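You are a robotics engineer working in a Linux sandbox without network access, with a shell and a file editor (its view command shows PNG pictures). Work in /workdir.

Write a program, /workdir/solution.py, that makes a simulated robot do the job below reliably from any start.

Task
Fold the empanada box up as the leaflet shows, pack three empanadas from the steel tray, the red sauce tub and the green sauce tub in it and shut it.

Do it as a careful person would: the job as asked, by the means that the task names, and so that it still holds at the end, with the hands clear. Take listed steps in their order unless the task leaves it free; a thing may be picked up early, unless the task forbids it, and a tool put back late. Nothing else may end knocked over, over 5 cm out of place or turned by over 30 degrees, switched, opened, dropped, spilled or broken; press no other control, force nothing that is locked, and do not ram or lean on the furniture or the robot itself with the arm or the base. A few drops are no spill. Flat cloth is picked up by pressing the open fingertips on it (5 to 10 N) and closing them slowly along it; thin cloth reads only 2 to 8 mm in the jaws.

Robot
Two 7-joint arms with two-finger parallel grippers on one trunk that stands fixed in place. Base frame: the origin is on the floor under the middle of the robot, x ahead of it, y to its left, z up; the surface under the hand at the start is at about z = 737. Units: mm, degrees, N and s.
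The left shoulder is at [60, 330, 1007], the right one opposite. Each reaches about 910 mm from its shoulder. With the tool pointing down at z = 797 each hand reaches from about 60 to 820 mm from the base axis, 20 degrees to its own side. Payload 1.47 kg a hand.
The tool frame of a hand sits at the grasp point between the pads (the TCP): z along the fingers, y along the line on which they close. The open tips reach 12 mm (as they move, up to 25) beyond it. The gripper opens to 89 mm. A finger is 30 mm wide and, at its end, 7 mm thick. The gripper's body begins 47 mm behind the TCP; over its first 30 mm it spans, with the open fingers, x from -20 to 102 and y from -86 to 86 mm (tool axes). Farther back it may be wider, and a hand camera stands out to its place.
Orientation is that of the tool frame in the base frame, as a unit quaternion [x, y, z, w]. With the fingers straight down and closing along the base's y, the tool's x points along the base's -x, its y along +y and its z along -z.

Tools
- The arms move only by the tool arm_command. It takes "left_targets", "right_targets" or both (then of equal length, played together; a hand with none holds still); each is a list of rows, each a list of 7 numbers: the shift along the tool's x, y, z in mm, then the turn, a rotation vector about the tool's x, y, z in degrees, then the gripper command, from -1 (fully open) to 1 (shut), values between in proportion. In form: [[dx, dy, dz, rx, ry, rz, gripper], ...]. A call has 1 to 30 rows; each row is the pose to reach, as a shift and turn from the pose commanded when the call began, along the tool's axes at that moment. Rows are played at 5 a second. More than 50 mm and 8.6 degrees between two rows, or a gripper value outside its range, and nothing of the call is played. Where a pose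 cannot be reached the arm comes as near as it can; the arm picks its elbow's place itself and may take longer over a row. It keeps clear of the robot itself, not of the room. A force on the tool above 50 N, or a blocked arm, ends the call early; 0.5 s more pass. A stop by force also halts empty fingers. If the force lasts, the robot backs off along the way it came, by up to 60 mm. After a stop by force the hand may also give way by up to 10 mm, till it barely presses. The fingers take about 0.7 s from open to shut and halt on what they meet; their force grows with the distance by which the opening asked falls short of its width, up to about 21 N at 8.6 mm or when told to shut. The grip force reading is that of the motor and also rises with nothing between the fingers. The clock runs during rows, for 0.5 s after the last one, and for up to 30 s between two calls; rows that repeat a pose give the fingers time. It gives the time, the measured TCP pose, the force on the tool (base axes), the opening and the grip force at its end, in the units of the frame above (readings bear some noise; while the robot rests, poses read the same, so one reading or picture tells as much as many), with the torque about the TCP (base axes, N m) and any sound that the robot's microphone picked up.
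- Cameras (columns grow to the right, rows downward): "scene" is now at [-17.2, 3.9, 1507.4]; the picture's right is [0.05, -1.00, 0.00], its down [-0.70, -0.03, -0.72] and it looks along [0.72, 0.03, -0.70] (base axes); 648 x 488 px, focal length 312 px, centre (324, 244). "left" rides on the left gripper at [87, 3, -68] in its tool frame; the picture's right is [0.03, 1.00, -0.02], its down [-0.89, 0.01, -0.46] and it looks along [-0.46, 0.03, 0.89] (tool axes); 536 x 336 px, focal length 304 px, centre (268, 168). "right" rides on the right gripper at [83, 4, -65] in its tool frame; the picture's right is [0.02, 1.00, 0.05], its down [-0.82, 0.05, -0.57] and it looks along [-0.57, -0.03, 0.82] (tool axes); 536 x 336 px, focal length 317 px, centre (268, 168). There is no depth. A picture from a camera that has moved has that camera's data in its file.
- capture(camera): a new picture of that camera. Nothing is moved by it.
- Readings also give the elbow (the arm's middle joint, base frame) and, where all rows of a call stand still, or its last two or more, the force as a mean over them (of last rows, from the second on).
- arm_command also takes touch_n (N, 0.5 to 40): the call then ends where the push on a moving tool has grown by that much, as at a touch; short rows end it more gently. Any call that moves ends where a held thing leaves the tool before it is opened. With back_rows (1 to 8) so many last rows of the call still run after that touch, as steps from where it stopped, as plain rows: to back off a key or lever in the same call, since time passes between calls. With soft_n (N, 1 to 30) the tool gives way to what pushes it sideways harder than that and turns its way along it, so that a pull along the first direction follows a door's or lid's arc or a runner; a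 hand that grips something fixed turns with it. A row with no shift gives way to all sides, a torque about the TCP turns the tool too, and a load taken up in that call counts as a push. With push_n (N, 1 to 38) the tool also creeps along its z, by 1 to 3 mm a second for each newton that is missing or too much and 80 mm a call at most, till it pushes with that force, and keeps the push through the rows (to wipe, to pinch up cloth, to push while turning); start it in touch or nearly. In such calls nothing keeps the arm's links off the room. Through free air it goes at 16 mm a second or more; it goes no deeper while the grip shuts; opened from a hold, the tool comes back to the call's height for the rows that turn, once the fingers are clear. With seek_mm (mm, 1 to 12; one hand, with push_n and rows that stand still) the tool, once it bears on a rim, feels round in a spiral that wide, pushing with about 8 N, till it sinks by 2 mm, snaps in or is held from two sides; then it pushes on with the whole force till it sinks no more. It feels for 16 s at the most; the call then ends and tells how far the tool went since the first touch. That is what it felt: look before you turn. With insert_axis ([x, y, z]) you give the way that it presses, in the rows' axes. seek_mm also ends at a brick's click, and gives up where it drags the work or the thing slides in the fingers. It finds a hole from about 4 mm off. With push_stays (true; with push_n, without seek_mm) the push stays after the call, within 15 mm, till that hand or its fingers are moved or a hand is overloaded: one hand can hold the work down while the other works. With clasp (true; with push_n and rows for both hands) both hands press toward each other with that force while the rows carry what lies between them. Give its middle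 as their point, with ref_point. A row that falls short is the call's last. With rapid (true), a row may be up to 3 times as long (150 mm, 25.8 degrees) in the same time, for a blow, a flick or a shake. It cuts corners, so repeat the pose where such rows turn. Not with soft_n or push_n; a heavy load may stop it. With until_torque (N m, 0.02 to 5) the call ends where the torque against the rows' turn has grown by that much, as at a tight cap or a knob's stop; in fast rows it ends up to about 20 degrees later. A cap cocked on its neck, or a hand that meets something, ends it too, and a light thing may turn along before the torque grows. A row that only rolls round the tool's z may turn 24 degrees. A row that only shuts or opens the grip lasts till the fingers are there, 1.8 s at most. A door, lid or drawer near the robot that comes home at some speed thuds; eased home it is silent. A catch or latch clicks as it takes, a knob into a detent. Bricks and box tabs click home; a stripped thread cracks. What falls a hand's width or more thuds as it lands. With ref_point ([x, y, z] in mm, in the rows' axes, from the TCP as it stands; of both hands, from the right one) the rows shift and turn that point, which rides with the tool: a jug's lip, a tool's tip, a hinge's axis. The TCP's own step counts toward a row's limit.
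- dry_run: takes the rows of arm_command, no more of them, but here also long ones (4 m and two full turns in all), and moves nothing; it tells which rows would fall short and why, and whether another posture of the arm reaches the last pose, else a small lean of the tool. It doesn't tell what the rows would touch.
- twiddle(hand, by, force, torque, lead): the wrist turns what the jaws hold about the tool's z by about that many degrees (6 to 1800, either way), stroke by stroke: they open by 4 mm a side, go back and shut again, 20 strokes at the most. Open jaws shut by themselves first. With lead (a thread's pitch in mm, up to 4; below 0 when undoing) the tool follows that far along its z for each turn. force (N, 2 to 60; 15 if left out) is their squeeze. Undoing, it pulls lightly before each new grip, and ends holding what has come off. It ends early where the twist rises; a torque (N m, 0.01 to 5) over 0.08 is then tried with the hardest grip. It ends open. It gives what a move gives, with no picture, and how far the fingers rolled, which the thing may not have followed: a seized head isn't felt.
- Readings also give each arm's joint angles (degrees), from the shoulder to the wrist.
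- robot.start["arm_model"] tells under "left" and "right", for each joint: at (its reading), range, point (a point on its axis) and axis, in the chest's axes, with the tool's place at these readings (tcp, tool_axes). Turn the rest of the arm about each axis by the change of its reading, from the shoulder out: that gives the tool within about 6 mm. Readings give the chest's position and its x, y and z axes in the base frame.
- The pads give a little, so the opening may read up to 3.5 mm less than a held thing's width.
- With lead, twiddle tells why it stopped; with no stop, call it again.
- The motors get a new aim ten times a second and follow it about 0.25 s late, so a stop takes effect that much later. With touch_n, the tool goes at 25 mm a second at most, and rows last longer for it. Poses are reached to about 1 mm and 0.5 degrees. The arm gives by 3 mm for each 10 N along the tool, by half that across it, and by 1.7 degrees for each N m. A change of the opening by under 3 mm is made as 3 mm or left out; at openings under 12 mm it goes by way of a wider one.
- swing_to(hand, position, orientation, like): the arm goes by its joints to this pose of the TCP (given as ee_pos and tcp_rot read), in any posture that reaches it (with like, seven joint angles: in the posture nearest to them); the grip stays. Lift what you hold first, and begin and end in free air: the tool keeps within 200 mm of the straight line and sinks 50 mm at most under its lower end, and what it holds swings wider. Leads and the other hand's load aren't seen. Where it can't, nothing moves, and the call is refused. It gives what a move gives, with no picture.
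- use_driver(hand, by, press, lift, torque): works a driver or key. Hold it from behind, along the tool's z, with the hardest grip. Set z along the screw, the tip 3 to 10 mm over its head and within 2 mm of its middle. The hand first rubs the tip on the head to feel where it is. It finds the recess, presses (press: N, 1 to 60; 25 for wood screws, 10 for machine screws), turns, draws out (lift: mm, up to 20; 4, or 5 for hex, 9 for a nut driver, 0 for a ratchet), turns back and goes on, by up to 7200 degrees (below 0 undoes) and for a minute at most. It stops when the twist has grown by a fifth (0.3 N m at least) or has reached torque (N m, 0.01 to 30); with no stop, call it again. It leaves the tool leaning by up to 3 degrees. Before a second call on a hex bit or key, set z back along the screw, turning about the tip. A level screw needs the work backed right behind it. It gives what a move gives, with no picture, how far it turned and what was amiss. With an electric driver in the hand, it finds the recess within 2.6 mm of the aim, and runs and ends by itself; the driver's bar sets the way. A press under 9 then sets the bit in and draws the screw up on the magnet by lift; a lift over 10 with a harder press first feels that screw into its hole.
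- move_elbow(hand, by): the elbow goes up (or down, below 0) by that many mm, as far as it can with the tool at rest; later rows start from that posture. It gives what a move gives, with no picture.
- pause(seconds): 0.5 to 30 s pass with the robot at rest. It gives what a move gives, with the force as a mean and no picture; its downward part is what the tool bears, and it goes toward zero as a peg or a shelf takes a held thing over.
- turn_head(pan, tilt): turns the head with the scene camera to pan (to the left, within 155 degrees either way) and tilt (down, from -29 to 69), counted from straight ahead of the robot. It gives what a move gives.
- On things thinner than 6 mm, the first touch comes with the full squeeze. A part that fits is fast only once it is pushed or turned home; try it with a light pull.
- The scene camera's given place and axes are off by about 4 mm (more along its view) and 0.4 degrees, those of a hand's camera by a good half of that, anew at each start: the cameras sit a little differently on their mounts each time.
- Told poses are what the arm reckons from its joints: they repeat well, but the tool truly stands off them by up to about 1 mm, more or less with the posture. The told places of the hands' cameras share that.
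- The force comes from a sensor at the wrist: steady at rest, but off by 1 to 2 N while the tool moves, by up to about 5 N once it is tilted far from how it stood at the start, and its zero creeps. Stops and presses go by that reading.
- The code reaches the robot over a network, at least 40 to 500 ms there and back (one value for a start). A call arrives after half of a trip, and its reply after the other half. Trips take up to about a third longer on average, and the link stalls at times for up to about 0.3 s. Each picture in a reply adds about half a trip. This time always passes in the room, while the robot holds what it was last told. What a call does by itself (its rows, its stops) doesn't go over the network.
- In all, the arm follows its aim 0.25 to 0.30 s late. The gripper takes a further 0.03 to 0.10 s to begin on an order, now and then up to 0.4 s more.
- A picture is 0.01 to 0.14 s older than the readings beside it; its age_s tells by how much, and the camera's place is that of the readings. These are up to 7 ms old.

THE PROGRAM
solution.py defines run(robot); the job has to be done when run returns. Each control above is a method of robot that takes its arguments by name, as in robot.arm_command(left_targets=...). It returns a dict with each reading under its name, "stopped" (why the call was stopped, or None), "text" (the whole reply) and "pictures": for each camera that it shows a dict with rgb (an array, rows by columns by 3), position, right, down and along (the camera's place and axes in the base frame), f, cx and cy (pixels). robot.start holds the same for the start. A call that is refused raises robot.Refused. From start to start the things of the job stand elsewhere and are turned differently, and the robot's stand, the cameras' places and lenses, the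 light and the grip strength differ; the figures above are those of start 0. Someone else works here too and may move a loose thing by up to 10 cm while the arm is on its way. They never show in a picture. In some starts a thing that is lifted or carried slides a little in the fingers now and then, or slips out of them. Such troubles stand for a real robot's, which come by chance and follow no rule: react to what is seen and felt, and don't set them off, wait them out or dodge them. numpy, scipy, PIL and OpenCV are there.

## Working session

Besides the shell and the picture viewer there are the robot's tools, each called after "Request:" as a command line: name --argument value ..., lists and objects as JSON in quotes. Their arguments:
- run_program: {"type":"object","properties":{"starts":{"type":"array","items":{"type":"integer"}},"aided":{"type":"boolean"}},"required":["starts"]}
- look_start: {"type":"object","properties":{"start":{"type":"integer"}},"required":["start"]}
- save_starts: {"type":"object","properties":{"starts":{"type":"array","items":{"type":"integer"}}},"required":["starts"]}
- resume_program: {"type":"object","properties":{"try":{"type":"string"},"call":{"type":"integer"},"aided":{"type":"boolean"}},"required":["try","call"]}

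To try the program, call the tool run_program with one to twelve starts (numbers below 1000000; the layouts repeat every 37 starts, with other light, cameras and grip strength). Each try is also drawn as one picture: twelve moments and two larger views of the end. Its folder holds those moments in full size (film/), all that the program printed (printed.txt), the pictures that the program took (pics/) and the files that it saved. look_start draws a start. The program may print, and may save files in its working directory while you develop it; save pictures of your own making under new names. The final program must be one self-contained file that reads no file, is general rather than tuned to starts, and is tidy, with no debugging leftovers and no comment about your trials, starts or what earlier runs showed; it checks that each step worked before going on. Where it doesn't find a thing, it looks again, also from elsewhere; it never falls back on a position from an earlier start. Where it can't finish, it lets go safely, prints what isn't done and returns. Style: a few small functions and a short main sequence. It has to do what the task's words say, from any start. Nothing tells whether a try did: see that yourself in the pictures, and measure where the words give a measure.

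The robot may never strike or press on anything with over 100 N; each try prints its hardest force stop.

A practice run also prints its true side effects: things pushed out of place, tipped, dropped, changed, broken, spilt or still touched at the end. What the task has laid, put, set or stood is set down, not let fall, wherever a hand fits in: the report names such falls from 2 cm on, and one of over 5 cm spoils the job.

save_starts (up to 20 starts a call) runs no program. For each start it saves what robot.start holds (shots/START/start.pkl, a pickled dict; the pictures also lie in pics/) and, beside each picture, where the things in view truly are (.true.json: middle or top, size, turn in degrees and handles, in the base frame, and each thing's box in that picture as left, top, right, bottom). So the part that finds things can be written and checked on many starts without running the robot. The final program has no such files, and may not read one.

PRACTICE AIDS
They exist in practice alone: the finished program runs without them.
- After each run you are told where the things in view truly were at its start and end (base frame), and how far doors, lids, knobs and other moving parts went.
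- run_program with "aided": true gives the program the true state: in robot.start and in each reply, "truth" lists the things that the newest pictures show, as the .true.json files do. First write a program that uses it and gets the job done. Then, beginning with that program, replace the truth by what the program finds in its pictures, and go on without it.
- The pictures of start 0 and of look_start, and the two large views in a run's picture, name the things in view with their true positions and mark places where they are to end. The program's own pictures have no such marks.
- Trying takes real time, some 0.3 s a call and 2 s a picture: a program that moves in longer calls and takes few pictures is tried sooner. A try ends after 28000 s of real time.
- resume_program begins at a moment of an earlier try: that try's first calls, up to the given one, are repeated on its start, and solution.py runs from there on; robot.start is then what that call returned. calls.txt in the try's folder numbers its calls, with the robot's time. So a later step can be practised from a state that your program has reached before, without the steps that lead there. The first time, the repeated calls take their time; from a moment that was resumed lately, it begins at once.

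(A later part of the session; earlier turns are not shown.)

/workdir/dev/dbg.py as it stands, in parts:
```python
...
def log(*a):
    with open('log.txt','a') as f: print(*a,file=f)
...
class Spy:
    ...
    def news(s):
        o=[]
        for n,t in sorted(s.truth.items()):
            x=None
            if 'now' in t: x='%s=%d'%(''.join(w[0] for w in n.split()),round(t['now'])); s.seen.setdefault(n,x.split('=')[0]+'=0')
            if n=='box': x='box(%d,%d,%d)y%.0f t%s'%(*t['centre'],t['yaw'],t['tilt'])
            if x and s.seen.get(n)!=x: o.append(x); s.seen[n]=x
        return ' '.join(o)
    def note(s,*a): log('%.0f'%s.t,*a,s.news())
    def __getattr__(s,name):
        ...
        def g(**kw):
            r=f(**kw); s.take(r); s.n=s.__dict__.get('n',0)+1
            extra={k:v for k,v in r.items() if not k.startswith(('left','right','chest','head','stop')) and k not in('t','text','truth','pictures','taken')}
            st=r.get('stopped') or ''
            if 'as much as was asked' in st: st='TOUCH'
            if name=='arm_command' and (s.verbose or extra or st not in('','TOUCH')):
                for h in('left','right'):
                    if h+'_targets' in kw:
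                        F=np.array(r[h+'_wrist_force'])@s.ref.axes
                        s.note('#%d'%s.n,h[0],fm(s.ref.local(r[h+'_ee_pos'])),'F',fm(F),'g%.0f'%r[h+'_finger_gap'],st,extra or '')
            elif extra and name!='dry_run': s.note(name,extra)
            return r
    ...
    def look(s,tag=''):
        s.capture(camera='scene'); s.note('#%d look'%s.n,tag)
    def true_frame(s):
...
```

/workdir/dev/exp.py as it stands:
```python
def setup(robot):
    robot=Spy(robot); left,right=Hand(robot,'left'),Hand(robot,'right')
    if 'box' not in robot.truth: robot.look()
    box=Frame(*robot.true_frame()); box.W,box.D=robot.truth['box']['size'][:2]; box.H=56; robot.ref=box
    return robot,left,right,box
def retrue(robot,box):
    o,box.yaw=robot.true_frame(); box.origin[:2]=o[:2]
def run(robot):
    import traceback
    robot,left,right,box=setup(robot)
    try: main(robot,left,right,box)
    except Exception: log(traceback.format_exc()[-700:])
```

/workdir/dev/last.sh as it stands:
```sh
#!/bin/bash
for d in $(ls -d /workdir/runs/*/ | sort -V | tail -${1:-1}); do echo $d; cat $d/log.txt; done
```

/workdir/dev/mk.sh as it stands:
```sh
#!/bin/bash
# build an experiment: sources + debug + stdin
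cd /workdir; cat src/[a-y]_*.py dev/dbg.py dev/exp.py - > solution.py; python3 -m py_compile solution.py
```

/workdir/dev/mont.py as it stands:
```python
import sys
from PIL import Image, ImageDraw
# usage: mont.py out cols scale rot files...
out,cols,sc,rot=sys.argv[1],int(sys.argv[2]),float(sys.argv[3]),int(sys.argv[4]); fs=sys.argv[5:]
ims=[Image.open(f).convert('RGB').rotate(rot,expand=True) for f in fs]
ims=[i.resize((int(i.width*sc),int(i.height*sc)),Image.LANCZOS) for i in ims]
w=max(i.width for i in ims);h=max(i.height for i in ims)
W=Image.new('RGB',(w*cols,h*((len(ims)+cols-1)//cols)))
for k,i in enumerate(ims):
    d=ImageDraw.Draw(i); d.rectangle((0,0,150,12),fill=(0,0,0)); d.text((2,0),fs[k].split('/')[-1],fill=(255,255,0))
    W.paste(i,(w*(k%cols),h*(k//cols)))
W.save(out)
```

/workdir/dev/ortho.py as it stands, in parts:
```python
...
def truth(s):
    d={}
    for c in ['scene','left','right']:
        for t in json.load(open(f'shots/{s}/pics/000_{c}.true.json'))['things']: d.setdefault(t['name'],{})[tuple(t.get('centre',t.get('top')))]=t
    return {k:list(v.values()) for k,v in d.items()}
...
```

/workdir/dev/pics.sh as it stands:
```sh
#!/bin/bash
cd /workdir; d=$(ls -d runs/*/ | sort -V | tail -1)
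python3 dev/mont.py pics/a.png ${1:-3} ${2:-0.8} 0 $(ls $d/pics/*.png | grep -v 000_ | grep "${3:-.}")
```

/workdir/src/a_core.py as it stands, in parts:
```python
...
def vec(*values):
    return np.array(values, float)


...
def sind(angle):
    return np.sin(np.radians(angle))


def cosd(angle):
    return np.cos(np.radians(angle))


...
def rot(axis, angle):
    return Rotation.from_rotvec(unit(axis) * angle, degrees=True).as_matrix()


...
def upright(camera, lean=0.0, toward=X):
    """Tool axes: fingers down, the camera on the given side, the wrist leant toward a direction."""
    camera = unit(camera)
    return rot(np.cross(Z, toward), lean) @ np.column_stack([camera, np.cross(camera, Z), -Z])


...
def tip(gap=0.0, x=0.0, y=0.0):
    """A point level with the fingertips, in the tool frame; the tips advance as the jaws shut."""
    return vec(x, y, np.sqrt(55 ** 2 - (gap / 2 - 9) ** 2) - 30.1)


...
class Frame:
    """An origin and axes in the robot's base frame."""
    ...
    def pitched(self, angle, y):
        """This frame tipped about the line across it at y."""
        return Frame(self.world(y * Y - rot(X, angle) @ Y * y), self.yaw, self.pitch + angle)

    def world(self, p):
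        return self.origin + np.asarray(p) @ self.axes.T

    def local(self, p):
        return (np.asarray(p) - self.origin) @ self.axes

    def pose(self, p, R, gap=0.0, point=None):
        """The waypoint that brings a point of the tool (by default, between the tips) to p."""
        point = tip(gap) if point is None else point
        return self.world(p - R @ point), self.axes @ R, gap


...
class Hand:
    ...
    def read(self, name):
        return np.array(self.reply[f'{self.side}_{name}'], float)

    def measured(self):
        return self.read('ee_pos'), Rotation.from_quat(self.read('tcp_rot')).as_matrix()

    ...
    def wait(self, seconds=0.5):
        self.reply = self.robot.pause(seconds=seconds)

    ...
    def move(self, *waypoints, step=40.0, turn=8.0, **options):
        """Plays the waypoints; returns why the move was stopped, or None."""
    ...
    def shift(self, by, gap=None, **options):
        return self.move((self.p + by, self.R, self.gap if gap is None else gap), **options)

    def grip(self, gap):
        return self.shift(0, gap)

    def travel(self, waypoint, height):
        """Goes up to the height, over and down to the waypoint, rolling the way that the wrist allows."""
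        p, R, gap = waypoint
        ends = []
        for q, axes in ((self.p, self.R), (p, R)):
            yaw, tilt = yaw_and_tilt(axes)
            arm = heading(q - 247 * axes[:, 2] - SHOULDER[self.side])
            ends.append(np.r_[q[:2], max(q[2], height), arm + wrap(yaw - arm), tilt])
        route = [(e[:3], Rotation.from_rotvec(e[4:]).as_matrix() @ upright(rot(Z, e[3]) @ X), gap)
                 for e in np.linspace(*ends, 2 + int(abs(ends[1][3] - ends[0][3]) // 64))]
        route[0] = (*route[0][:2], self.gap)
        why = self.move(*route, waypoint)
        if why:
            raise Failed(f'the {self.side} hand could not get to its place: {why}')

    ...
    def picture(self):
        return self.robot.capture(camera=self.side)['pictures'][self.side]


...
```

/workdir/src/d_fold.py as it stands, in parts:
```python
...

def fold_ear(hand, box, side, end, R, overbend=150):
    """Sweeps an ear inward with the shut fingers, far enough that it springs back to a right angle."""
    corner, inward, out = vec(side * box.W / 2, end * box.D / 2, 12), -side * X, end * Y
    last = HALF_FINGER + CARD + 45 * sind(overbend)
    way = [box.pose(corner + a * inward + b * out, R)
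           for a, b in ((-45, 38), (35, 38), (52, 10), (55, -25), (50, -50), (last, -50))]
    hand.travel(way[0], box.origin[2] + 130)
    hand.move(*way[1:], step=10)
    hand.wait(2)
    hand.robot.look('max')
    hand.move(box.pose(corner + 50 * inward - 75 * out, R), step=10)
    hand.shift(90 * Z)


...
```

Request:
run_program --starts '[0]' --aided true

```text
start 0: the program ran to its end; ended at 173 s after 85 calls; force stops 0; side effects: eb box left side is still touched; picture: runs/030_start0/film.png
truly, at the start (base frame, mm): empanada box middle [548.0, 227.0, 738.0], turned -10.0 degrees; empanada middle [579.0, -161.0, 755.0], turned -111.0 degrees; empanada box inside top [548.0, 228.0, 739.0], turned -10.0 degrees; empanada middle [715.0, -198.0, 755.0], turned -110.0 degrees; empanada middle [636.0, -212.0, 755.0], turned -120.0 degrees; sauce tub middle [495.0, -203.0, 755.0], turned -88.0 degrees; sauce tub middle [521.0, -99.0, 755.0], turned -156.0 degrees; empanada box left side middle [416.0, 249.0, 738.0], turned to 0.0 degrees (shut 90.0, open 0.0); empanada box left front ear middle [396.0, 128.0, 738.0], turned to -0.0 degrees (shut 90.0, open 0.0); empanada box front wall middle [527.0, 104.0, 738.0], turned to -0.0 degrees (shut 90.0, open 0.0); empanada box wall top middle [522.0, 74.0, 738.0], turned to -0.0 degrees (shut 90.0, open 0.0); empanada box inner wall middle [516.0, 45.0, 738.0], turned to -0.0 degrees (shut 90.0, open 0.0); steel tray middle [615.0, -180.0, 743.0], turned -104.0 degrees; empanada box left back ear middle [437.0, 370.0, 738.0], turned to 0.0 degrees (shut 90.0, open 0.0); empanada box back wall middle [569.0, 349.0, 738.0], turned to -0.0 degrees (shut 90.0, open 0.0); empanada box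 right side middle [679.0, 204.0, 738.0], turned to 0.0 degrees (shut 90.0, open 0.0)
truly, at the end (base frame, mm): empanada box middle [473.0, 241.0, 738.0], turned 3.0 degrees; empanada middle [579.0, -161.0, 755.0], turned -111.0 degrees; empanada box inside top [473.0, 242.0, 739.0], turned 3.0 degrees; empanada middle [715.0, -198.0, 755.0], turned -110.0 degrees; empanada middle [636.0, -212.0, 755.0], turned -120.0 degrees; sauce tub middle [495.0, -203.0, 755.0], turned -88.0 degrees; sauce tub middle [521.0, -99.0, 755.0], turned -156.0 degrees; empanada box inner wall middle [478.0, 150.0, 767.0], turned to 98.2 degrees (shut 90.0, open 0.0); empanada box front wall middle [478.0, 145.0, 766.0], turned to 89.6 degrees (shut 90.0, open 0.0); empanada box wall top middle [478.0, 147.0, 795.0], turned to 81.0 degrees (shut 90.0, open 0.0); empanada box left side middle [368.0, 235.0, 766.0], turned to 90.8 degrees (shut 90.0, open 0.0); empanada box right front ear middle [554.0, 152.0, 766.0], turned to 89.6 degrees (shut 90.0, open 0.0); empanada box left front ear middle [402.0, 143.0, 765.0], turned to 89.6 degrees (shut 90.0, open 0.0); empanada box left back ear middle [361.0, 358.0, 766.0], turned to -1.0 degrees (shut 90.0, open 0.0); empanada box right side middle [578.0, 247.0, 766.0], turned to 88.8 degrees (shut 90.0, open 0.0); empanada box back wall middle [466.0, 365.0, 738.0], turned to -0.7 degrees (shut 90.0, open 0.0)
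truly, parts that move: empanada box left side turns from 90 (shut) to 0 (open) degrees: 0 at the start, 0 to 142.3 on the way, 90.8 at the end; empanada box left front ear turns from 90 (shut) to 0 (open) degrees: -0 at the start, -9.3 to 154 on the way, 89.6 at the end; empanada box front wall turns from 90 (shut) to 0 (open) degrees: -0 at the start, -8.1 to 90.5 on the way, 89.6 at the end; empanada box wall top turns from 90 (shut) to 0 (open) degrees: -0 at the start, -3 to 101.9 on the way, 81 at the end; empanada box inner wall turns from 90 (shut) to 0 (open) degrees: -0 at the start, -2.5 to 105.8 on the way, 98.2 at the end; empanada box left back ear turns from 90 (shut) to 0 (open) degrees: 0 at the start, -9.3 to 0 on the way, -1 at the end; empanada box back wall turns from 90 (shut) to 0 (open) degrees: -0 at the start, -2.7 to 1.8 on the way, -0.7 at the end; empanada box right side turns from 90 (shut) to 0 (open) degrees: 0 at the start, 0 to 145.2 on the way, 88.8 at the end
```

```bash
cd /workdir && dev/last.sh; dev/pics.sh 4 0.55 scene
```

```text
/workdir/runs/030_start0/
J [ -96.   19.  124.  120.  -16.   72. -146.] [  95.9  401.  1294. ] [ -94.   48.  119.  126.  -41.   84. -140.] [  92.  -532.1 1222.9]
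9 #3 look  box(548,227,738)y-10 t0
J [ -96.    8.   66.  138.   15.   47. -122.] [ 101.9  396.  1294. ] [ -1.  44.  52. 103. -26.  38. -42.] [ 288.9 -294.9 1194. ]
27 #10 look goal 461.9,238.0,737.0 box(478,241,738)y3 t0
J [-57.  25.  52. 139.  -9.  26.   4.] [ 178.   433.9 1259.1] [ 26.  35.  25. 113. -54.  14.   4.] [ 237.9 -218.  1217.9]
60 #21 look  box(479,241,738)y3 t0 lbe=-9 lfe=-9 ls=142
65 #24 look  lbe=-1 lfe=-1 ls=84
90 #34 look  bw=2 box(473,256,788)y4 t14 fw=-8 iw=-2 ls=92 rfe=-6 rs=145 wt=-3
112 #41 look  bw=-3 box(473,241,739)y3 t1 fw=1 ls=90 rfe=1 rs=86 wt=1
J [-70. -37.  91. 155.  62.  44.  61.] [  47.   146.2 1241.1] [-30.  78.  80. 101. -12.  24. -79.] [ 335.9 -428.9 1058.1]
124 #46 look max bw=-2 box(473,241,739)y3 t0 iw=0 rfe=156 rs=82
127 #49 look  box(473,241,738)y3 t0 ls=91 rfe=89 rs=78
J [-70. -37.  91. 155.  62.  44.  61.] [  47.   146.2 1241.1] [22. 48. 30. 81.  3. 37. 35.] [ 278.8 -212.  1170. ]
138 #54 look max box(473,242,738)y3 t0 lfe=154 ls=90
141 #57 look  box(473,241,738)y3 t0 lfe=87
J [-70. -37.  91. 155.  62.  44.  61.] [  47.   146.2 1241.1] [ 28.  32.  28. 106.  15.  24.  33.] [ 220.9 -217.8 1231.1]
144 #58 l -110.7,42.3,54.4 F 0.7,0.2,-0.8 g2   bw=2 box(473,247,768)y3 t12
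147 #59 r -3.1,-244.5,52.3 F 0.1,-0.4,0.6 g0   
148 #60 r -3.3,-215.5,51.9 F -0.2,-0.4,0.4 g0   
151 #62 l -111.4,30.9,30.6 F 0.5,-0.0,1.0 g2   bw=-1 box(473,241,739)y3 t0 fw=20 iw=7 ls=91 wt=8
151 #63 look  box(473,242,738)y3 t0
153 #64 r -3.5,-198.9,65.8 F -0.3,-1.0,-0.4 g0   bw=-2 fw=30 iw=8 lfe=88 wt=9
154 #65 r -3.7,-184.7,81.7 F 0.1,-1.0,-0.4 g0   bw=-1 fw=42 wt=8
156 #67 r -3.2,-171.4,92.9 F -0.0,-0.8,-0.4 g10   bw=-2 fw=55 iw=7 lfe=89 wt=7
158 #68 r -3.6,-155.2,100.2 F 0.2,-1.2,0.5 g22   fw=69 iw=6 wt=6
160 #70 r -3.1,-139.7,103.0 F -0.3,-1.4,0.8 g36   fw=81
162 #71 r -3.7,-118.6,98.1 F -0.7,-2.2,1.7 g42   bw=-1 fw=90 iw=10 lfe=90 rfe=92 wt=11
163 #73 r -3.7,-101.3,89.4 F -0.7,-2.3,3.0 g42   iw=13 rfe=98 wt=37
165 #74 r -3.6,-91.0,74.6 F -1.1,-1.7,5.1 g43   rfe=106 rs=85 wt=70
166 #76 r -3.6,-83.6,64.1 F -4.0,-2.9,13.3 g44   iw=14 lfe=92 rfe=101 rs=91 wt=90
167 #77 r -4.6,-80.9,45.2 F -0.7,-1.1,3.1 g34   iw=43 lfe=91 rfe=91 rs=90 wt=101
169 #79 r -4.1,-83.4,33.4 F 0.2,0.2,1.7 g26   box(473,241,738)y3 t0 iw=55 lfe=90 wt=102
170 #80 r -4.7,-89.2,33.6 F -0.2,1.7,1.5 g17   bw=0 box(473,240,738)y3 t0 fw=89 iw=78 rfe=90 wt=89
172 #82 r -3.9,-93.5,33.5 F -1.1,0.3,2.8 g6   bw=-1 box(473,241,738)y3 t0 fw=90 iw=106 rs=89 wt=74
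172 #83 look  
J [-70. -37.  91. 155.  61.  44.  62.] [  48.   145.1 1239.8] [47. 46.  2. 83. -2. 51. 46.] [ 226.9 -149.  1174.2]
173 #84 r -3.9,-93.4,32.5 F -0.1,-0.2,0.2 g40   iw=98 wt=81
173 #85 look  
```

```bash
cd /workdir && python3 - <<'E'
s=open('src/a_core.py').read()
s=s.replace("""        why = self.move(*route, waypoint)
        if why:""","""        why = self.move(*route)
        self.p, self.R = self.measured()
        why = why or self.move(waypoint)
        if why:""")
open('src/a_core.py','w').write(s)
s=open('src/d_fold.py').read()
s=s.replace("overbend=150):","overbend=150, hold=2):").replace("hand.wait(2)","[hand.wait(hold / 2) for _ in range(2)]")
s+='''

def raise_back(left, right, box):
    """Tips the box forward, gets a finger under the lid and pushes the back wall upright."""
    H, length = box.H, box.D + 2 * box.H - 13
    hold = vec(0, 2.5 - box.D / 2, 14), upright(X)

    def pusher(y, z):
        return box.pose(vec(0, box.D / 2 + y, z), upright(X, 45, Y), 0, tip(0, 0, 7))

    tipped = [box.pitched(angle, -box.D / 2).pose(*hold) for angle in np.linspace(0, 25, 11)]
    right.move(*tipped)
    right.robot.look()
    way = [pusher(r * cosd(a), r * sind(a)) for a in np.arange(19, 80, 5)
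           for r in [length - np.interp(a, (45, 80), (18, 50))]] + [pusher(20, 2 * H), pusher(1, H - 8)]
    left.travel(pusher(length + 15, length * sind(18)), box.origin[2] + 260)
    left.move(way[0], step=10)
    left.picture()
    right.move(*tipped[::-1])
    for k in range(1, len(way), 2):
        left.move(*way[k:k + 2], step=12)
    left.robot.look()
    left.wait(8)
    left.move(*way[:1:-1], step=15)
    left.shift(box.axes @ vec(0, 50, 0))
'''
open('src/d_fold.py','w').write(s)
s=open('dev/dbg.py').read()
s=s.replace("st=r.get('stopped') or ''","st=r.get('stopped') or ''\n            for w in ('click','thud','crack'):\n                if w in r.get('text',''): i=r['text'].index(w); log('SOUND',r['text'][max(0,i-30):i+30].replace('\\n','|'))")
open('dev/dbg.py','w').write(s)
E
dev/mk.sh <<'E'
def main(robot,left,right,box):
    def J(): log('J',left.read('joint angles').round(),right.read('joint angles').round())
    left.gap=0
    right.move(box.pose(vec(0,2.5-box.D/2,14),upright(X),40,tip())); right.grip(0); left.grip(40); left.shift(70*Z)
    fold_ear(left,box,1,1,upright(X,10,Y),158); robot.look()
    for ob,h in ((135,1),(135,1),(135,10),(135,50),(158,2)):
        fold_ear(left,box,-1,1,upright(X,10,Y),ob,h); left.picture(); robot.note('after',ob,h)
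    J()
    robot.verbose=True
    raise_back(left,right,box); robot.look(); left.picture(); J()
E
```

```text
(no output)
```

Request:
resume_program --try "030_start0" --call 85 --aided true

```text
start 0: the program ran to its end; ended at 366 s after 81 calls; force stops 0; side effects: eb box front is still touched; eb box inner is still touched; picture: runs/031_start0/film.png
truly, at the start (base frame, mm): empanada box middle [548.0, 227.0, 738.0], turned -10.0 degrees; empanada middle [579.0, -161.0, 755.0], turned -111.0 degrees; empanada box inside top [548.0, 228.0, 739.0], turned -10.0 degrees; empanada middle [715.0, -198.0, 755.0], turned -110.0 degrees; empanada middle [636.0, -212.0, 755.0], turned -120.0 degrees; sauce tub middle [495.0, -203.0, 755.0], turned -88.0 degrees; sauce tub middle [521.0, -99.0, 755.0], turned -156.0 degrees; empanada box left side middle [416.0, 249.0, 738.0], turned to 0.0 degrees (shut 90.0, open 0.0); empanada box left front ear middle [396.0, 128.0, 738.0], turned to -0.0 degrees (shut 90.0, open 0.0); empanada box front wall middle [527.0, 104.0, 738.0], turned to -0.0 degrees (shut 90.0, open 0.0); empanada box wall top middle [522.0, 74.0, 738.0], turned to -0.0 degrees (shut 90.0, open 0.0); empanada box inner wall middle [516.0, 45.0, 738.0], turned to -0.0 degrees (shut 90.0, open 0.0); steel tray middle [615.0, -180.0, 743.0], turned -104.0 degrees; empanada box left back ear middle [437.0, 370.0, 738.0], turned to 0.0 degrees (shut 90.0, open 0.0); empanada box back wall middle [569.0, 349.0, 738.0], turned to -0.0 degrees (shut 90.0, open 0.0); empanada box right side middle [679.0, 204.0, 738.0], turned to 0.0 degrees (shut 90.0, open 0.0)
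truly, at the end (base frame, mm): empanada box middle [474.0, 241.0, 738.0], turned 3.0 degrees; empanada middle [579.0, -161.0, 755.0], turned -111.0 degrees; empanada box inside top [474.0, 242.0, 739.0], turned 3.0 degrees; empanada middle [636.0, -212.0, 755.0], turned -120.0 degrees; sauce tub middle [495.0, -203.0, 755.0], turned -88.0 degrees; sauce tub middle [521.0, -99.0, 755.0], turned -156.0 degrees; empanada box inner wall middle [479.0, 150.0, 767.0], turned to 96.9 degrees (shut 90.0, open 0.0); empanada box front wall middle [479.0, 145.0, 767.0], turned to 89.8 degrees (shut 90.0, open 0.0); empanada box wall top middle [479.0, 148.0, 795.0], turned to 83.5 degrees (shut 90.0, open 0.0); empanada box lid flap middle [460.0, 526.0, 921.0], turned to 0.9 degrees (shut 90.0, open 0.0); empanada box left side middle [368.0, 236.0, 766.0], turned to 89.1 degrees (shut 90.0, open 0.0); empanada box right side middle [580.0, 247.0, 766.0], turned to 89.0 degrees (shut 90.0, open 0.0); empanada box left back ear middle [393.0, 329.0, 766.0], turned to 94.4 degrees (shut 90.0, open 0.0); empanada box right back ear middle [546.0, 337.0, 766.0], turned to 92.5 degrees (shut 90.0, open 0.0); empanada box lid middle [464.0, 447.0, 835.0], turned to 16.2 degrees (shut 90.0, open 0.0); empanada box back wall middle [468.0, 361.0, 752.0], turned to 31.5 degrees (shut 90.0, open 0.0)
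truly, parts that move: empanada box left side turns from 90 (shut) to 0 (open) degrees: 0 at the start, 0 to 142.3 on the way, 89.1 at the end; empanada box left front ear turns from 90 (shut) to 0 (open) degrees: -0 at the start, -9.3 to 154 on the way, 89.6 at the end; empanada box front wall turns from 90 (shut) to 0 (open) degrees: -0 at the start, -8.1 to 90.5 on the way, 89.8 at the end; empanada box wall top turns from 90 (shut) to 0 (open) degrees: -0 at the start, -3 to 101.9 on the way, 83.5 at the end; empanada box inner wall turns from 90 (shut) to 0 (open) degrees: -0 at the start, -2.5 to 105.8 on the way, 96.9 at the end; empanada box left back ear turns from 90 (shut) to 0 (open) degrees: 0 at the start, -9.3 to 160.7 on the way, 94.4 at the end; empanada box back wall turns from 90 (shut) to 0 (open) degrees: -0 at the start, -4.8 to 87.1 on the way, 31.5 at the end; empanada box right side turns from 90 (shut) to 0 (open) degrees: 0 at the start, 0 to 145.2 on the way, 89 at the end
```

```bash
cd /workdir && dev/last.sh; d=$(ls -d runs/*/ | sort -V | tail -1); python3 dev/mont.py pics/a.png 3 0.75 0 $(ls $d/pics/*.png | tail -6); tail -1 $d/calls.txt
```

```text
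/workdir/runs/031_start0/
192 #11 look max bw=-1 box(473,242,738)y3 t0 fw=90 iw=98 lbe=-1 lfe=90 ls=91 rbe=161 rfe=90 rlw=1 rs=89 wt=82
194 #14 look  rbe=93
205 #20 look max lbe=146 ls=90 wt=83
208 after 135 1 lbe=83 l=3
218 #29 look max lbe=145
221 after 135 1 lbe=85
240 #38 look max lbe=146
243 after 135 10 lbe=87
302 #47 look max iw=97 lbe=146
305 after 135 50 lbe=87
317 #57 look max lbe=161 ls=89
320 after 158 2 lbe=94
J [-95.  52. 103. 146. -50.  59.  48.] [47. 45.  2. 84. -2. 51. 47.]
324 #61 r 0.6,-109.5,35.5 F -0.1,-0.1,0.3 g6   bw=-5 box(474,232,778)y3 t24 iw=98
324 #62 look  
328 #63 l 1.8,422.1,260.6 F 0.9,0.1,-0.8 g0   box(474,232,777)y3 t24 lf=1
329 #64 l -0.1,423.6,102.3 F 0.7,0.6,-0.5 g0   
331 #65 l -0.4,375.5,100.2 F 0.5,0.5,-0.7 g0   l=2
334 #67 r 0.4,-93.8,37.7 F -0.1,-0.3,0.1 g6   bw=10 box(474,241,738)y3 t0 iw=97 l=14
335 #68 l -0.8,356.4,143.9 F 0.5,0.7,-1.5 g0   bw=15 box(474,241,739)y3 t1 l=18 lf=2
337 #69 l -0.3,329.5,182.4 F 0.2,0.7,-1.2 g0   bw=23 l=20
338 #70 l -0.5,294.0,214.2 F 0.7,1.1,-0.9 g0   bw=31 box(474,241,738)y3 t0 l=23
340 #71 l -0.2,251.3,233.3 F 0.6,0.6,-1.1 g0   bw=40 l=24
341 #72 l -0.3,207.2,244.5 F 0.3,0.6,-0.7 g0   bw=50
343 #73 l -0.1,163.6,247.2 F 0.8,1.0,-0.4 g0   bw=61 l=23
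347 #74 l -1.0,119.4,59.8 F -0.7,1.6,3.4 g0   bw=87 lf=1
347 #75 look  rbe=92
360 #77 l -0.2,218.1,242.1 F 0.5,0.6,-0.8 g0   wt=84
364 #78 l -0.4,356.3,143.1 F 0.3,0.4,-0.8 g0   l=16
365 #79 l -0.4,406.2,144.1 F 0.8,1.2,-0.1 g0   
365 #80 look  
J [-98.  84.  92.  79. -40. 104.  -9.] [47. 45.  2. 84. -2. 51. 47.]
166 365.5 s capture
```

View /workdir/pics/a.png

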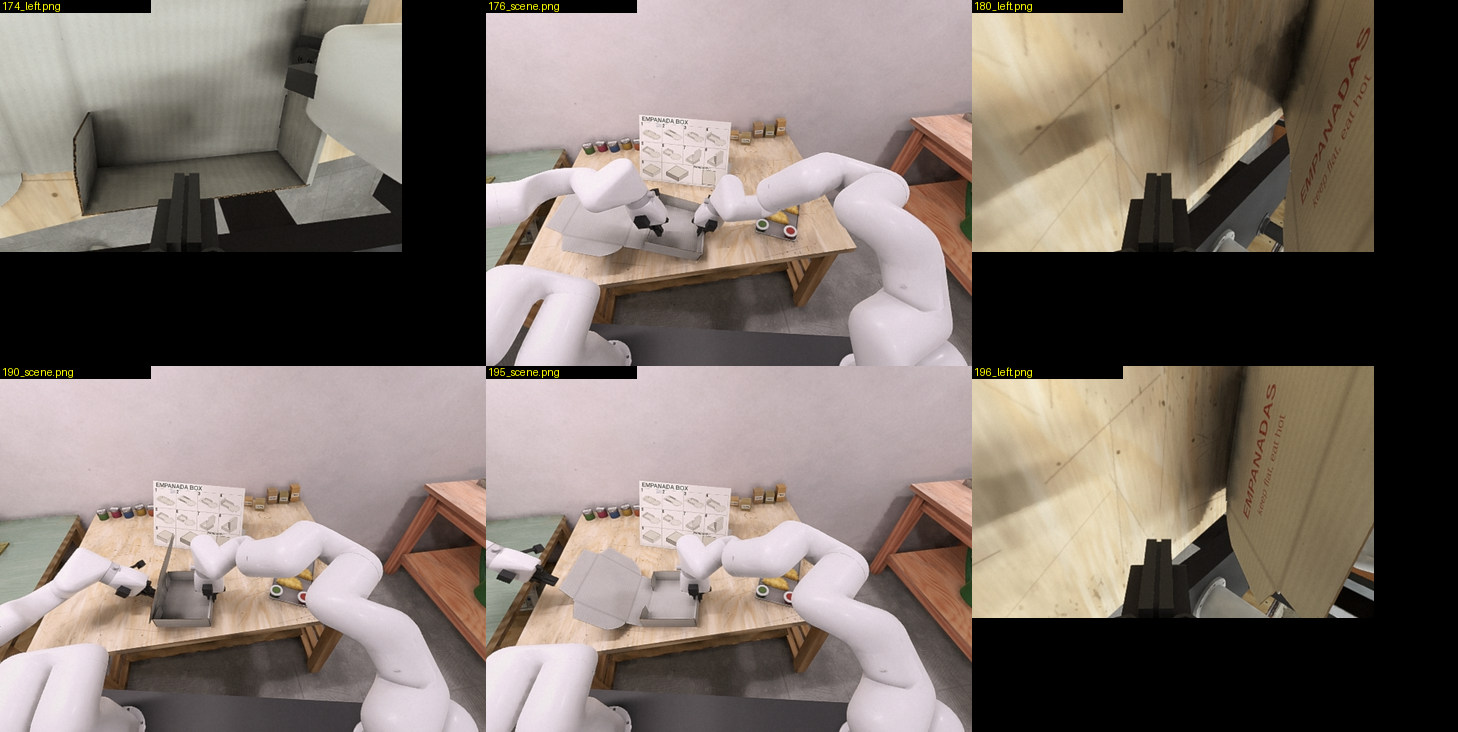

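```bash
cd /workdir && cat >> src/d_fold.py <<'E'


def lid_frame(box, wall, lid):
    """Origin on the lid's crease, y along the lid, z out of its inner face."""
    return Frame(box.world(vec(0, box.D / 2 + (box.H + 1) * cosd(wall), 1 + (box.H + 1) * sind(wall))), box.yaw, wall + lid)


def fold_wing(left, box, side, lid, tilt):
    """Takes a wing by its front end and rolls it over onto the lid."""
    crease, out = vec(side * (box.W / 2 - 4), box.D - 42, 0), side * 36 * X
    R = rot(Z, -side * tilt) @ upright(X, 90, Y)
    left.travel(lid.pose(crease + out - 60 * R[:, 2], R, 60), box.origin[2] + 260)
    left.picture()
    left.move(lid.pose(crease + out, R, 60, tip()), step=15)
    left.grip(0)
    way = [lid.pose(crease + rot(-side * Y, a) @ out, rot(-side * Y, a) @ R) for a in np.arange(0, 156, 5)]
    for k in (1, 10, 19, 23, 26, 29):
        left.move(*way[k:{1: 10, 10: 19, 19: 23}.get(k, k + 3)])
    left.robot.look(); left.picture(); log(left.read('joint angles'))
    left.wait(7)
    left.move(*way[:17:-1])
    left.grip(30)
    left.shift(-80 * left.R[:, 2], step=15)


def fold_flap(left, box, wall, lid):
    """Takes the flap by its edge and rolls it over while the lid is lowered."""
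    def holding(t, angle, gap=0.0, back=0.0):
        frame = lid_frame(box, wall + t * (3 - wall), lid + t * (10 - lid))
        turn = rot(X, angle)
        return frame.pose((box.D - 8) * Y + turn @ Y * (28 + back), turn @ upright(X, 90, Y), gap, tip())

    left.travel(holding(0, 0, 60, 50), box.origin[2] + 260)
    left.move(holding(0, 0, 60), step=15)
    left.grip(0)
    way = [holding(min(1, a / 100), a) for a in np.arange(0, 151, 5)]
    for k in range(1, len(way), 5):
        left.move(*way[k:k + 5])
    left.robot.look(); left.picture(); log(left.read('joint angles'))
    left.wait(7)
    left.move(*[holding((a - 90) / 60, a) for a in np.arange(150, 89, -5)])
    left.grip(40)
    left.shift(-60 * left.R[:, 2], step=15)
E
cat >> dev/exp.py <<'E'
def lid_angles(robot):
    robot.look(); return robot.truth['back wall']['now'],robot.truth['lid']['now']
E
dev/mk.sh <<'E'
def main(robot,left,right,box):
    right.gap=0; robot.verbose=True
    fold_wing(left,box,1,lid_frame(box,*lid_angles(robot)),0)
    fold_wing(left,box,-1,lid_frame(box,*lid_angles(robot)),30)
    fold_flap(left,box,*lid_angles(robot)); robot.look()
E
```

```text
(no output)
```

Request:
resume_program --try "031_start0" --call 166 --aided true

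```text
start 0: the program ran to its end; ended at 463 s after 54 calls; force stops 0; side effects: eb box front is still touched; eb box inner is still touched; picture: runs/032_start0/film.png
truly, at the start (base frame, mm): empanada box middle [548.0, 227.0, 738.0], turned -10.0 degrees; empanada middle [579.0, -161.0, 755.0], turned -111.0 degrees; empanada box inside top [548.0, 228.0, 739.0], turned -10.0 degrees; empanada middle [715.0, -198.0, 755.0], turned -110.0 degrees; empanada middle [636.0, -212.0, 755.0], turned -120.0 degrees; sauce tub middle [495.0, -203.0, 755.0], turned -88.0 degrees; sauce tub middle [521.0, -99.0, 755.0], turned -156.0 degrees; empanada box left side middle [416.0, 249.0, 738.0], turned to 0.0 degrees (shut 90.0, open 0.0); empanada box left front ear middle [396.0, 128.0, 738.0], turned to -0.0 degrees (shut 90.0, open 0.0); empanada box front wall middle [527.0, 104.0, 738.0], turned to -0.0 degrees (shut 90.0, open 0.0); empanada box wall top middle [522.0, 74.0, 738.0], turned to -0.0 degrees (shut 90.0, open 0.0); empanada box inner wall middle [516.0, 45.0, 738.0], turned to -0.0 degrees (shut 90.0, open 0.0); steel tray middle [615.0, -180.0, 743.0], turned -104.0 degrees; empanada box left back ear middle [437.0, 370.0, 738.0], turned to 0.0 degrees (shut 90.0, open 0.0); empanada box back wall middle [569.0, 349.0, 738.0], turned to -0.0 degrees (shut 90.0, open 0.0); empanada box right side middle [679.0, 204.0, 738.0], turned to 0.0 degrees (shut 90.0, open 0.0)
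truly, at the end (base frame, mm): empanada box middle [474.0, 241.0, 738.0], turned 3.0 degrees; empanada middle [579.0, -161.0, 755.0], turned -111.0 degrees; empanada box inside top [474.0, 242.0, 739.0], turned 3.0 degrees; empanada middle [636.0, -212.0, 755.0], turned -120.0 degrees; sauce tub middle [495.0, -203.0, 755.0], turned -88.0 degrees; sauce tub middle [521.0, -99.0, 755.0], turned -156.0 degrees; empanada box inner wall middle [478.0, 150.0, 768.0], turned to 96.2 degrees (shut 90.0, open 0.0); empanada box front wall middle [479.0, 145.0, 767.0], turned to 89.8 degrees (shut 90.0, open 0.0); empanada box wall top middle [478.0, 148.0, 795.0], turned to 84.3 degrees (shut 90.0, open 0.0); empanada box left side middle [368.0, 236.0, 766.0], turned to 89.0 degrees (shut 90.0, open 0.0); empanada box right side middle [579.0, 246.0, 767.0], turned to 89.0 degrees (shut 90.0, open 0.0); empanada box left back ear middle [393.0, 328.0, 766.0], turned to 94.4 degrees (shut 90.0, open 0.0); empanada box right back ear middle [546.0, 337.0, 767.0], turned to 92.4 degrees (shut 90.0, open 0.0); empanada box back wall middle [468.0, 365.0, 738.0], turned to 0.2 degrees (shut 90.0, open 0.0); empanada box lid middle [462.0, 484.0, 754.0], turned to 9.9 degrees (shut 90.0, open 0.0); empanada box right lid wing middle [564.0, 489.0, 777.0], turned to 89.1 degrees (shut 90.0, open 0.0)
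truly, parts that move: empanada box left side turns from 90 (shut) to 0 (open) degrees: 0 at the start, 0 to 90.9 on the way, 89 at the end; empanada box left front ear turns from 90 (shut) to 0 (open) degrees: -0 at the start, -0 to 89.6 on the way, 89.6 at the end; empanada box front wall turns from 90 (shut) to 0 (open) degrees: -0 at the start, -0 to 90.3 on the way, 89.8 at the end; empanada box wall top turns from 90 (shut) to 0 (open) degrees: -0 at the start, -0 to 84.3 on the way, 84.3 at the end; empanada box inner wall turns from 90 (shut) to 0 (open) degrees: -0 at the start, -0 to 98.3 on the way, 96.2 at the end; empanada box left back ear turns from 90 (shut) to 0 (open) degrees: 0 at the start, -1 to 160.7 on the way, 94.4 at the end; empanada box back wall turns from 90 (shut) to 0 (open) degrees: -0 at the start, -4.8 to 87.1 on the way, 0.2 at the end; empanada box right side turns from 90 (shut) to 0 (open) degrees: 0 at the start, 0 to 89.2 on the way, 89 at the end
```

```bash
cd /workdir && dev/last.sh; d=$(ls -d runs/*/ | sort -V | tail -1); python3 dev/mont.py pics/a.png 4 0.6 0 $(ls $d/pics/*.png | tail -12); tail -1 $d/calls.txt
```

```text
/workdir/runs/032_start0/
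366 #1 look  bw=32 box(474,241,738)y3 t0 fw=90 iw=97 lbe=94 ls=89 l=16 lf=1 rbe=92 rs=89 wt=84
368 #2 l 137.3,298.6,258.9 F 0.9,0.4,-0.6 g60   bw=31 rlw=1
369 #3 l 137.3,298.1,200.5 F 0.3,0.6,-0.4 g60   
371 #5 l 137.1,260.8,158.6 F 0.8,0.5,-0.3 g60   
372 #6 l 137.2,260.2,159.0 F 0.4,0.2,-0.3 g2   rlw=0
375 #7 l 126.5,241.3,176.1 F 0.9,1.3,-0.7 g2   rlw=44
378 #8 l 101.8,233.8,183.2 F 0.9,1.2,-0.5 g2   rlw=90
379 #9 l 89.3,235.1,181.9 F 1.0,0.8,-0.7 g2   box(473,241,738)y3 t0 l=17 lf=-2 rlw=110
380 #10 l 81.3,238.5,179.1 F 1.8,1.1,-0.1 g2   l=16 lf=-17 rlw=125
382 #11 l 73.8,243.3,175.2 F 1.9,1.6,0.2 g2   box(474,241,738)y3 t0 lf=-38 rlw=139
383 #12 l 69.8,250.9,169.5 F 2.8,2.3,1.2 g3   box(474,241,740)y3 t1 l=20 lf=-50 rlw=150
383 #13 look  
[ -89.3   99.3  107.6   96.1  -55.4   98.4 -135.5]
394 #16 l 101.1,233.8,183.5 F 0.3,0.9,-0.3 g2   box(474,241,738)y3 t0 l=17 lf=-27 rfe=90 rlw=90
396 #17 l 101.1,233.8,183.6 F 0.3,0.6,-0.7 g30   box(474,241,739)y3 t0 l=16 rlw=89
398 #18 l 101.6,287.1,242.6 F 0.2,0.7,-0.7 g30   
398 #19 look  
401 #20 l -177.3,291.1,260.4 F -0.0,-0.2,-0.9 g60   
402 #21 l -177.2,291.5,192.0 F 0.5,0.4,-0.6 g60   
404 #23 l -148.7,258.3,155.6 F 0.4,-0.0,-0.8 g60   
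405 #24 l -148.8,258.3,155.7 F 0.6,0.3,-0.8 g2   
408 #25 l -135.0,233.4,179.2 F 0.2,-0.9,-1.3 g2   llw=45 l=14
410 #26 l -100.6,222.6,188.3 F -0.0,-0.6,-0.1 g2   box(474,241,738)y3 t0 llw=90 l=15
412 #27 l -84.3,224.9,186.7 F 0.1,-0.5,-0.7 g2   box(474,241,739)y3 t0 llw=110
414 #28 l -73.4,229.2,182.4 F -0.3,0.2,-0.3 g2   llw=125 l=16
415 #29 l -63.9,235.8,176.6 F -0.4,0.5,0.0 g2   box(474,241,738)y3 t0 llw=140 l=15
416 #30 l -57.5,243.5,170.0 F -0.7,0.6,-0.4 g2   llw=155 l=14 lf=-50
416 #31 look  
[-156.4  -31.2  116.2  106.1   27.9  100.9   95.7]
428 #34 l -100.7,223.4,188.7 F -0.1,-0.6,-0.6 g2   box(474,241,739)y3 t0 iw=96 lfe=90 llw=90 l=15 lf=-28
429 #35 l -100.7,223.3,188.7 F 0.4,-0.0,-0.3 g30   box(474,241,738)y3 t0
431 #36 l -100.7,240.5,266.9 F 0.4,-0.1,-0.2 g30   
431 #37 look  
434 #38 l 0.9,342.1,260.5 F 0.7,0.4,-0.7 g60   
435 #39 l -0.3,342.2,235.8 F 1.0,0.2,-0.3 g60   
437 #40 l -0.6,307.6,198.8 F 0.8,0.4,-0.3 g60   
438 #41 l -0.6,308.0,199.3 F 0.9,1.8,1.0 g2   l=22 lf=-1
440 #42 l 0.1,316.3,182.4 F 0.5,0.7,0.4 g2   l=21 lf=23
442 #43 l 0.3,318.7,159.1 F -0.0,-0.2,0.4 g2   l=20 lf=48
443 #44 l 0.2,317.1,129.0 F -0.5,-1.0,0.2 g2   l=16 lf=74
445 #45 l 0.4,310.5,92.0 F -0.6,-1.8,0.4 g2   l=13 lf=100
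447 #46 l 1.0,292.2,79.6 F -0.2,-3.0,0.2 g2   l=12 lf=124
448 #47 l 0.4,280.7,60.3 F 0.0,-4.9,0.6 g2   box(474,242,738)y3 t0 lf=149
448 #48 look  
[-43.9  45.7  50.9 128.9 -95.7 105.9  71.1]
460 #51 l 0.5,234.8,197.7 F -0.9,-2.2,0.7 g2   bw=1 box(474,241,739)y3 t0 l=20 lf=90
461 #52 l 0.6,234.3,197.6 F 0.1,-1.9,0.1 g40   box(474,241,738)y3 t0 l=10 lf=89
463 #53 l 0.2,190.7,238.8 F 0.3,-1.5,0.4 g40   bw=0
463 #54 look  
220 462.8 s capture
```

View /workdir/pics/a.png

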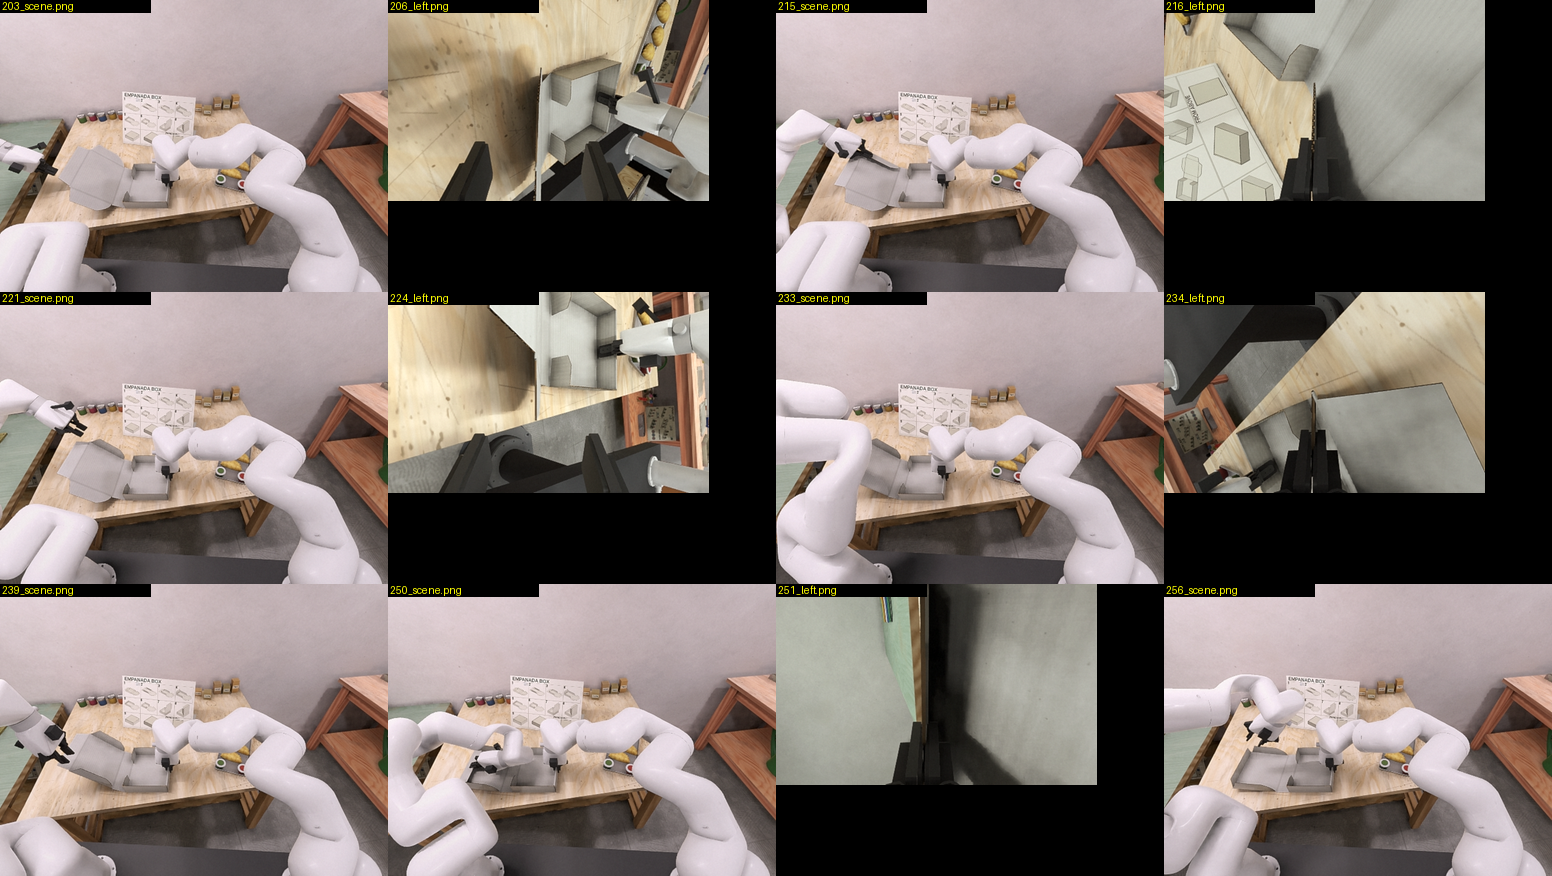

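```bash
cd /workdir && python3 - <<'E'
s=open('src/d_fold.py').read()
s=s.replace("def raise_back(left, right, box):","def raise_back(left, right, box, length):").replace("    H, length = box.H, box.D + 2 * box.H - 13\n","    H = box.H\n").replace("pusher(1, H - 8)","pusher(-3, H - 8)")
s=s.replace("""    for k in range(1, len(way), 2):
        left.move(*way[k:k + 2], step=12)
""","""    left.move(*way, step=12)
""")
s+='''

def press_flap(left, box):
    crease = lid_frame(box, 0, 0).world((box.D - 8) * Y)
    crease = box.local(crease)
    way = [box.pose(crease + vec(0, y, z), upright(X), 0) for y, z in ((25, 55), (-10, 52), (-30, 40), (-42, 20), (-44, 7))]
    left.travel(way[0], box.origin[2] + 140)
    for w in way[1:]:
        left.move(w, step=8)
    left.wait(7); left.robot.look()
    left.move(*way[::-1], step=12)


def shut_lid(left, right, box):
    H = box.H
    right.travel(box.pose(vec(0, -box.D / 2 - 3, 10), upright(X, 40, -Y), 0, tip(0, 0, -7)), box.origin[2] + 120)

    def pusher(y, z, lean=45):
        return box.pose(vec(0, box.D / 2 + y, z), upright(X, lean, Y), 0, tip(0, 0, 7))

    length = box.D + H - 10
    way = [pusher(r * cosd(a), r * sind(a)) for a in np.arange(19, 80, 5)
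           for r in [length - np.interp(a, (45, 80), (18, 50))]] + [pusher(12, 2.3 * H)]
    left.travel(pusher(length + 15, length * sind(18)), box.origin[2] + 260)
    left.move(*way, step=12)
    for a in (5, 15, 25, 35, 45, 55, 65, 70, 74, 78, 82, 86, 90, 92):
        s = np.interp(a, (45, 75, 90), (35, 70, 150))
        for _ in range(1):
            left.move(pusher(-s * sind(a), H + 2 + s * cosd(a), np.interp(a, (15, 70), (45, 0))), step=8)
        left.robot.look()
    left.wait(7)
    left.shift(60 * Z, step=8); left.robot.look(); left.wait(5)
'''
open('src/d_fold.py','w').write(s)
s=open('dev/dbg.py').read()
s=s.replace("s.capture(camera='scene'); s.note('#%d look'%s.n,tag)","s.capture(camera='scene'); x=s.news()\n        if x or tag: log('%.0f #%d look'%(s.t,s.n),tag,x)")
open('dev/dbg.py','w').write(s)
E
dev/mk.sh <<'E'
def main(robot,left,right,box):
    right.gap=0; robot.verbose=True
    press_flap(left,box); left.picture(); robot.look()
    raise_back(left,right,box,box.D+box.H-10); robot.look()
    right.grip(40); right.shift(70*Z)
    shut_lid(left,right,box); robot.look(); left.picture(); right.picture()
E
```

```text
(no output)
```

Request:
resume_program --try "032_start0" --call 220 --aided true

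```text
start 0: the program ran to its end; ended at 578 s after 69 calls; force stops 1, the hardest at 56 N; side effects: the hand isn't clear of eb box; picture: runs/033_start0/film.png
truly, at the start (base frame, mm): empanada box middle [548.0, 227.0, 738.0], turned -10.0 degrees; empanada middle [579.0, -161.0, 755.0], turned -111.0 degrees; empanada box inside top [548.0, 228.0, 739.0], turned -10.0 degrees; empanada middle [715.0, -198.0, 755.0], turned -110.0 degrees; empanada middle [636.0, -212.0, 755.0], turned -120.0 degrees; sauce tub middle [495.0, -203.0, 755.0], turned -88.0 degrees; sauce tub middle [521.0, -99.0, 755.0], turned -156.0 degrees; empanada box left side middle [416.0, 249.0, 738.0], turned to 0.0 degrees (shut 90.0, open 0.0); empanada box left front ear middle [396.0, 128.0, 738.0], turned to -0.0 degrees (shut 90.0, open 0.0); empanada box front wall middle [527.0, 104.0, 738.0], turned to -0.0 degrees (shut 90.0, open 0.0); empanada box wall top middle [522.0, 74.0, 738.0], turned to -0.0 degrees (shut 90.0, open 0.0); empanada box inner wall middle [516.0, 45.0, 738.0], turned to -0.0 degrees (shut 90.0, open 0.0); steel tray middle [615.0, -180.0, 743.0], turned -104.0 degrees; empanada box left back ear middle [437.0, 370.0, 738.0], turned to 0.0 degrees (shut 90.0, open 0.0); empanada box back wall middle [569.0, 349.0, 738.0], turned to -0.0 degrees (shut 90.0, open 0.0); empanada box right side middle [679.0, 204.0, 738.0], turned to 0.0 degrees (shut 90.0, open 0.0)
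truly, at the end (base frame, mm): empanada box middle [477.0, 241.0, 738.0], turned 4.0 degrees; empanada middle [579.0, -161.0, 755.0], turned -111.0 degrees; empanada middle [636.0, -212.0, 755.0], turned -120.0 degrees; sauce tub middle [495.0, -203.0, 755.0], turned -88.0 degrees; empanada box front wall middle [484.0, 144.0, 766.0], turned to 88.7 degrees (shut 90.0, open 0.0); empanada box wall top middle [484.0, 145.0, 796.0], turned to 42.9 degrees (shut 90.0, open 0.0); empanada box inner wall middle [482.0, 166.0, 778.0], turned to 93.5 degrees (shut 90.0, open 0.0); empanada box lid flap middle [481.0, 182.0, 771.0], turned to 118.1 degrees (shut 90.0, open 0.0); empanada box lid middle [476.0, 263.0, 792.0], turned to 108.9 degrees (shut 90.0, open 0.0); empanada box left lid wing middle [387.0, 253.0, 773.0], turned to 124.5 degrees (shut 90.0, open 0.0); empanada box left side middle [370.0, 233.0, 766.0], turned to 85.6 degrees (shut 90.0, open 0.0); empanada box right side middle [584.0, 248.0, 766.0], turned to 85.6 degrees (shut 90.0, open 0.0); empanada box left back ear middle [370.0, 298.0, 766.0], turned to 172.0 degrees (shut 90.0, open 0.0); empanada box back wall middle [470.0, 346.0, 764.0], turned to 70.6 degrees (shut 90.0, open 0.0); steel tray middle [615.0, -180.0, 743.0], turned -104.0 degrees; box leaflet middle [850.0, 253.0, 869.0], turned -97.0 degrees
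truly, parts that move: empanada box left side turns from 90 (shut) to 0 (open) degrees: 0 at the start, 0 to 89.1 on the way, 85.6 at the end; empanada box left front ear turns from 90 (shut) to 0 (open) degrees: -0 at the start, -0 to -0 on the way, -0 at the end; empanada box front wall turns from 90 (shut) to 0 (open) degrees: -0 at the start, -0 to 90.4 on the way, 88.7 at the end; empanada box wall top turns from 90 (shut) to 0 (open) degrees: -0 at the start, -0 to 86.8 on the way, 42.9 at the end; empanada box inner wall turns from 90 (shut) to 0 (open) degrees: -0 at the start, -0 to 105.2 on the way, 93.5 at the end; empanada box left back ear turns from 90 (shut) to 0 (open) degrees: 0 at the start, 0 to 172 on the way, 172 at the end; empanada box back wall turns from 90 (shut) to 0 (open) degrees: -0 at the start, -28.8 to 70.7 on the way, 70.6 at the end; empanada box right side turns from 90 (shut) to 0 (open) degrees: 0 at the start, 0 to 89.1 on the way, 85.6 at the end
```

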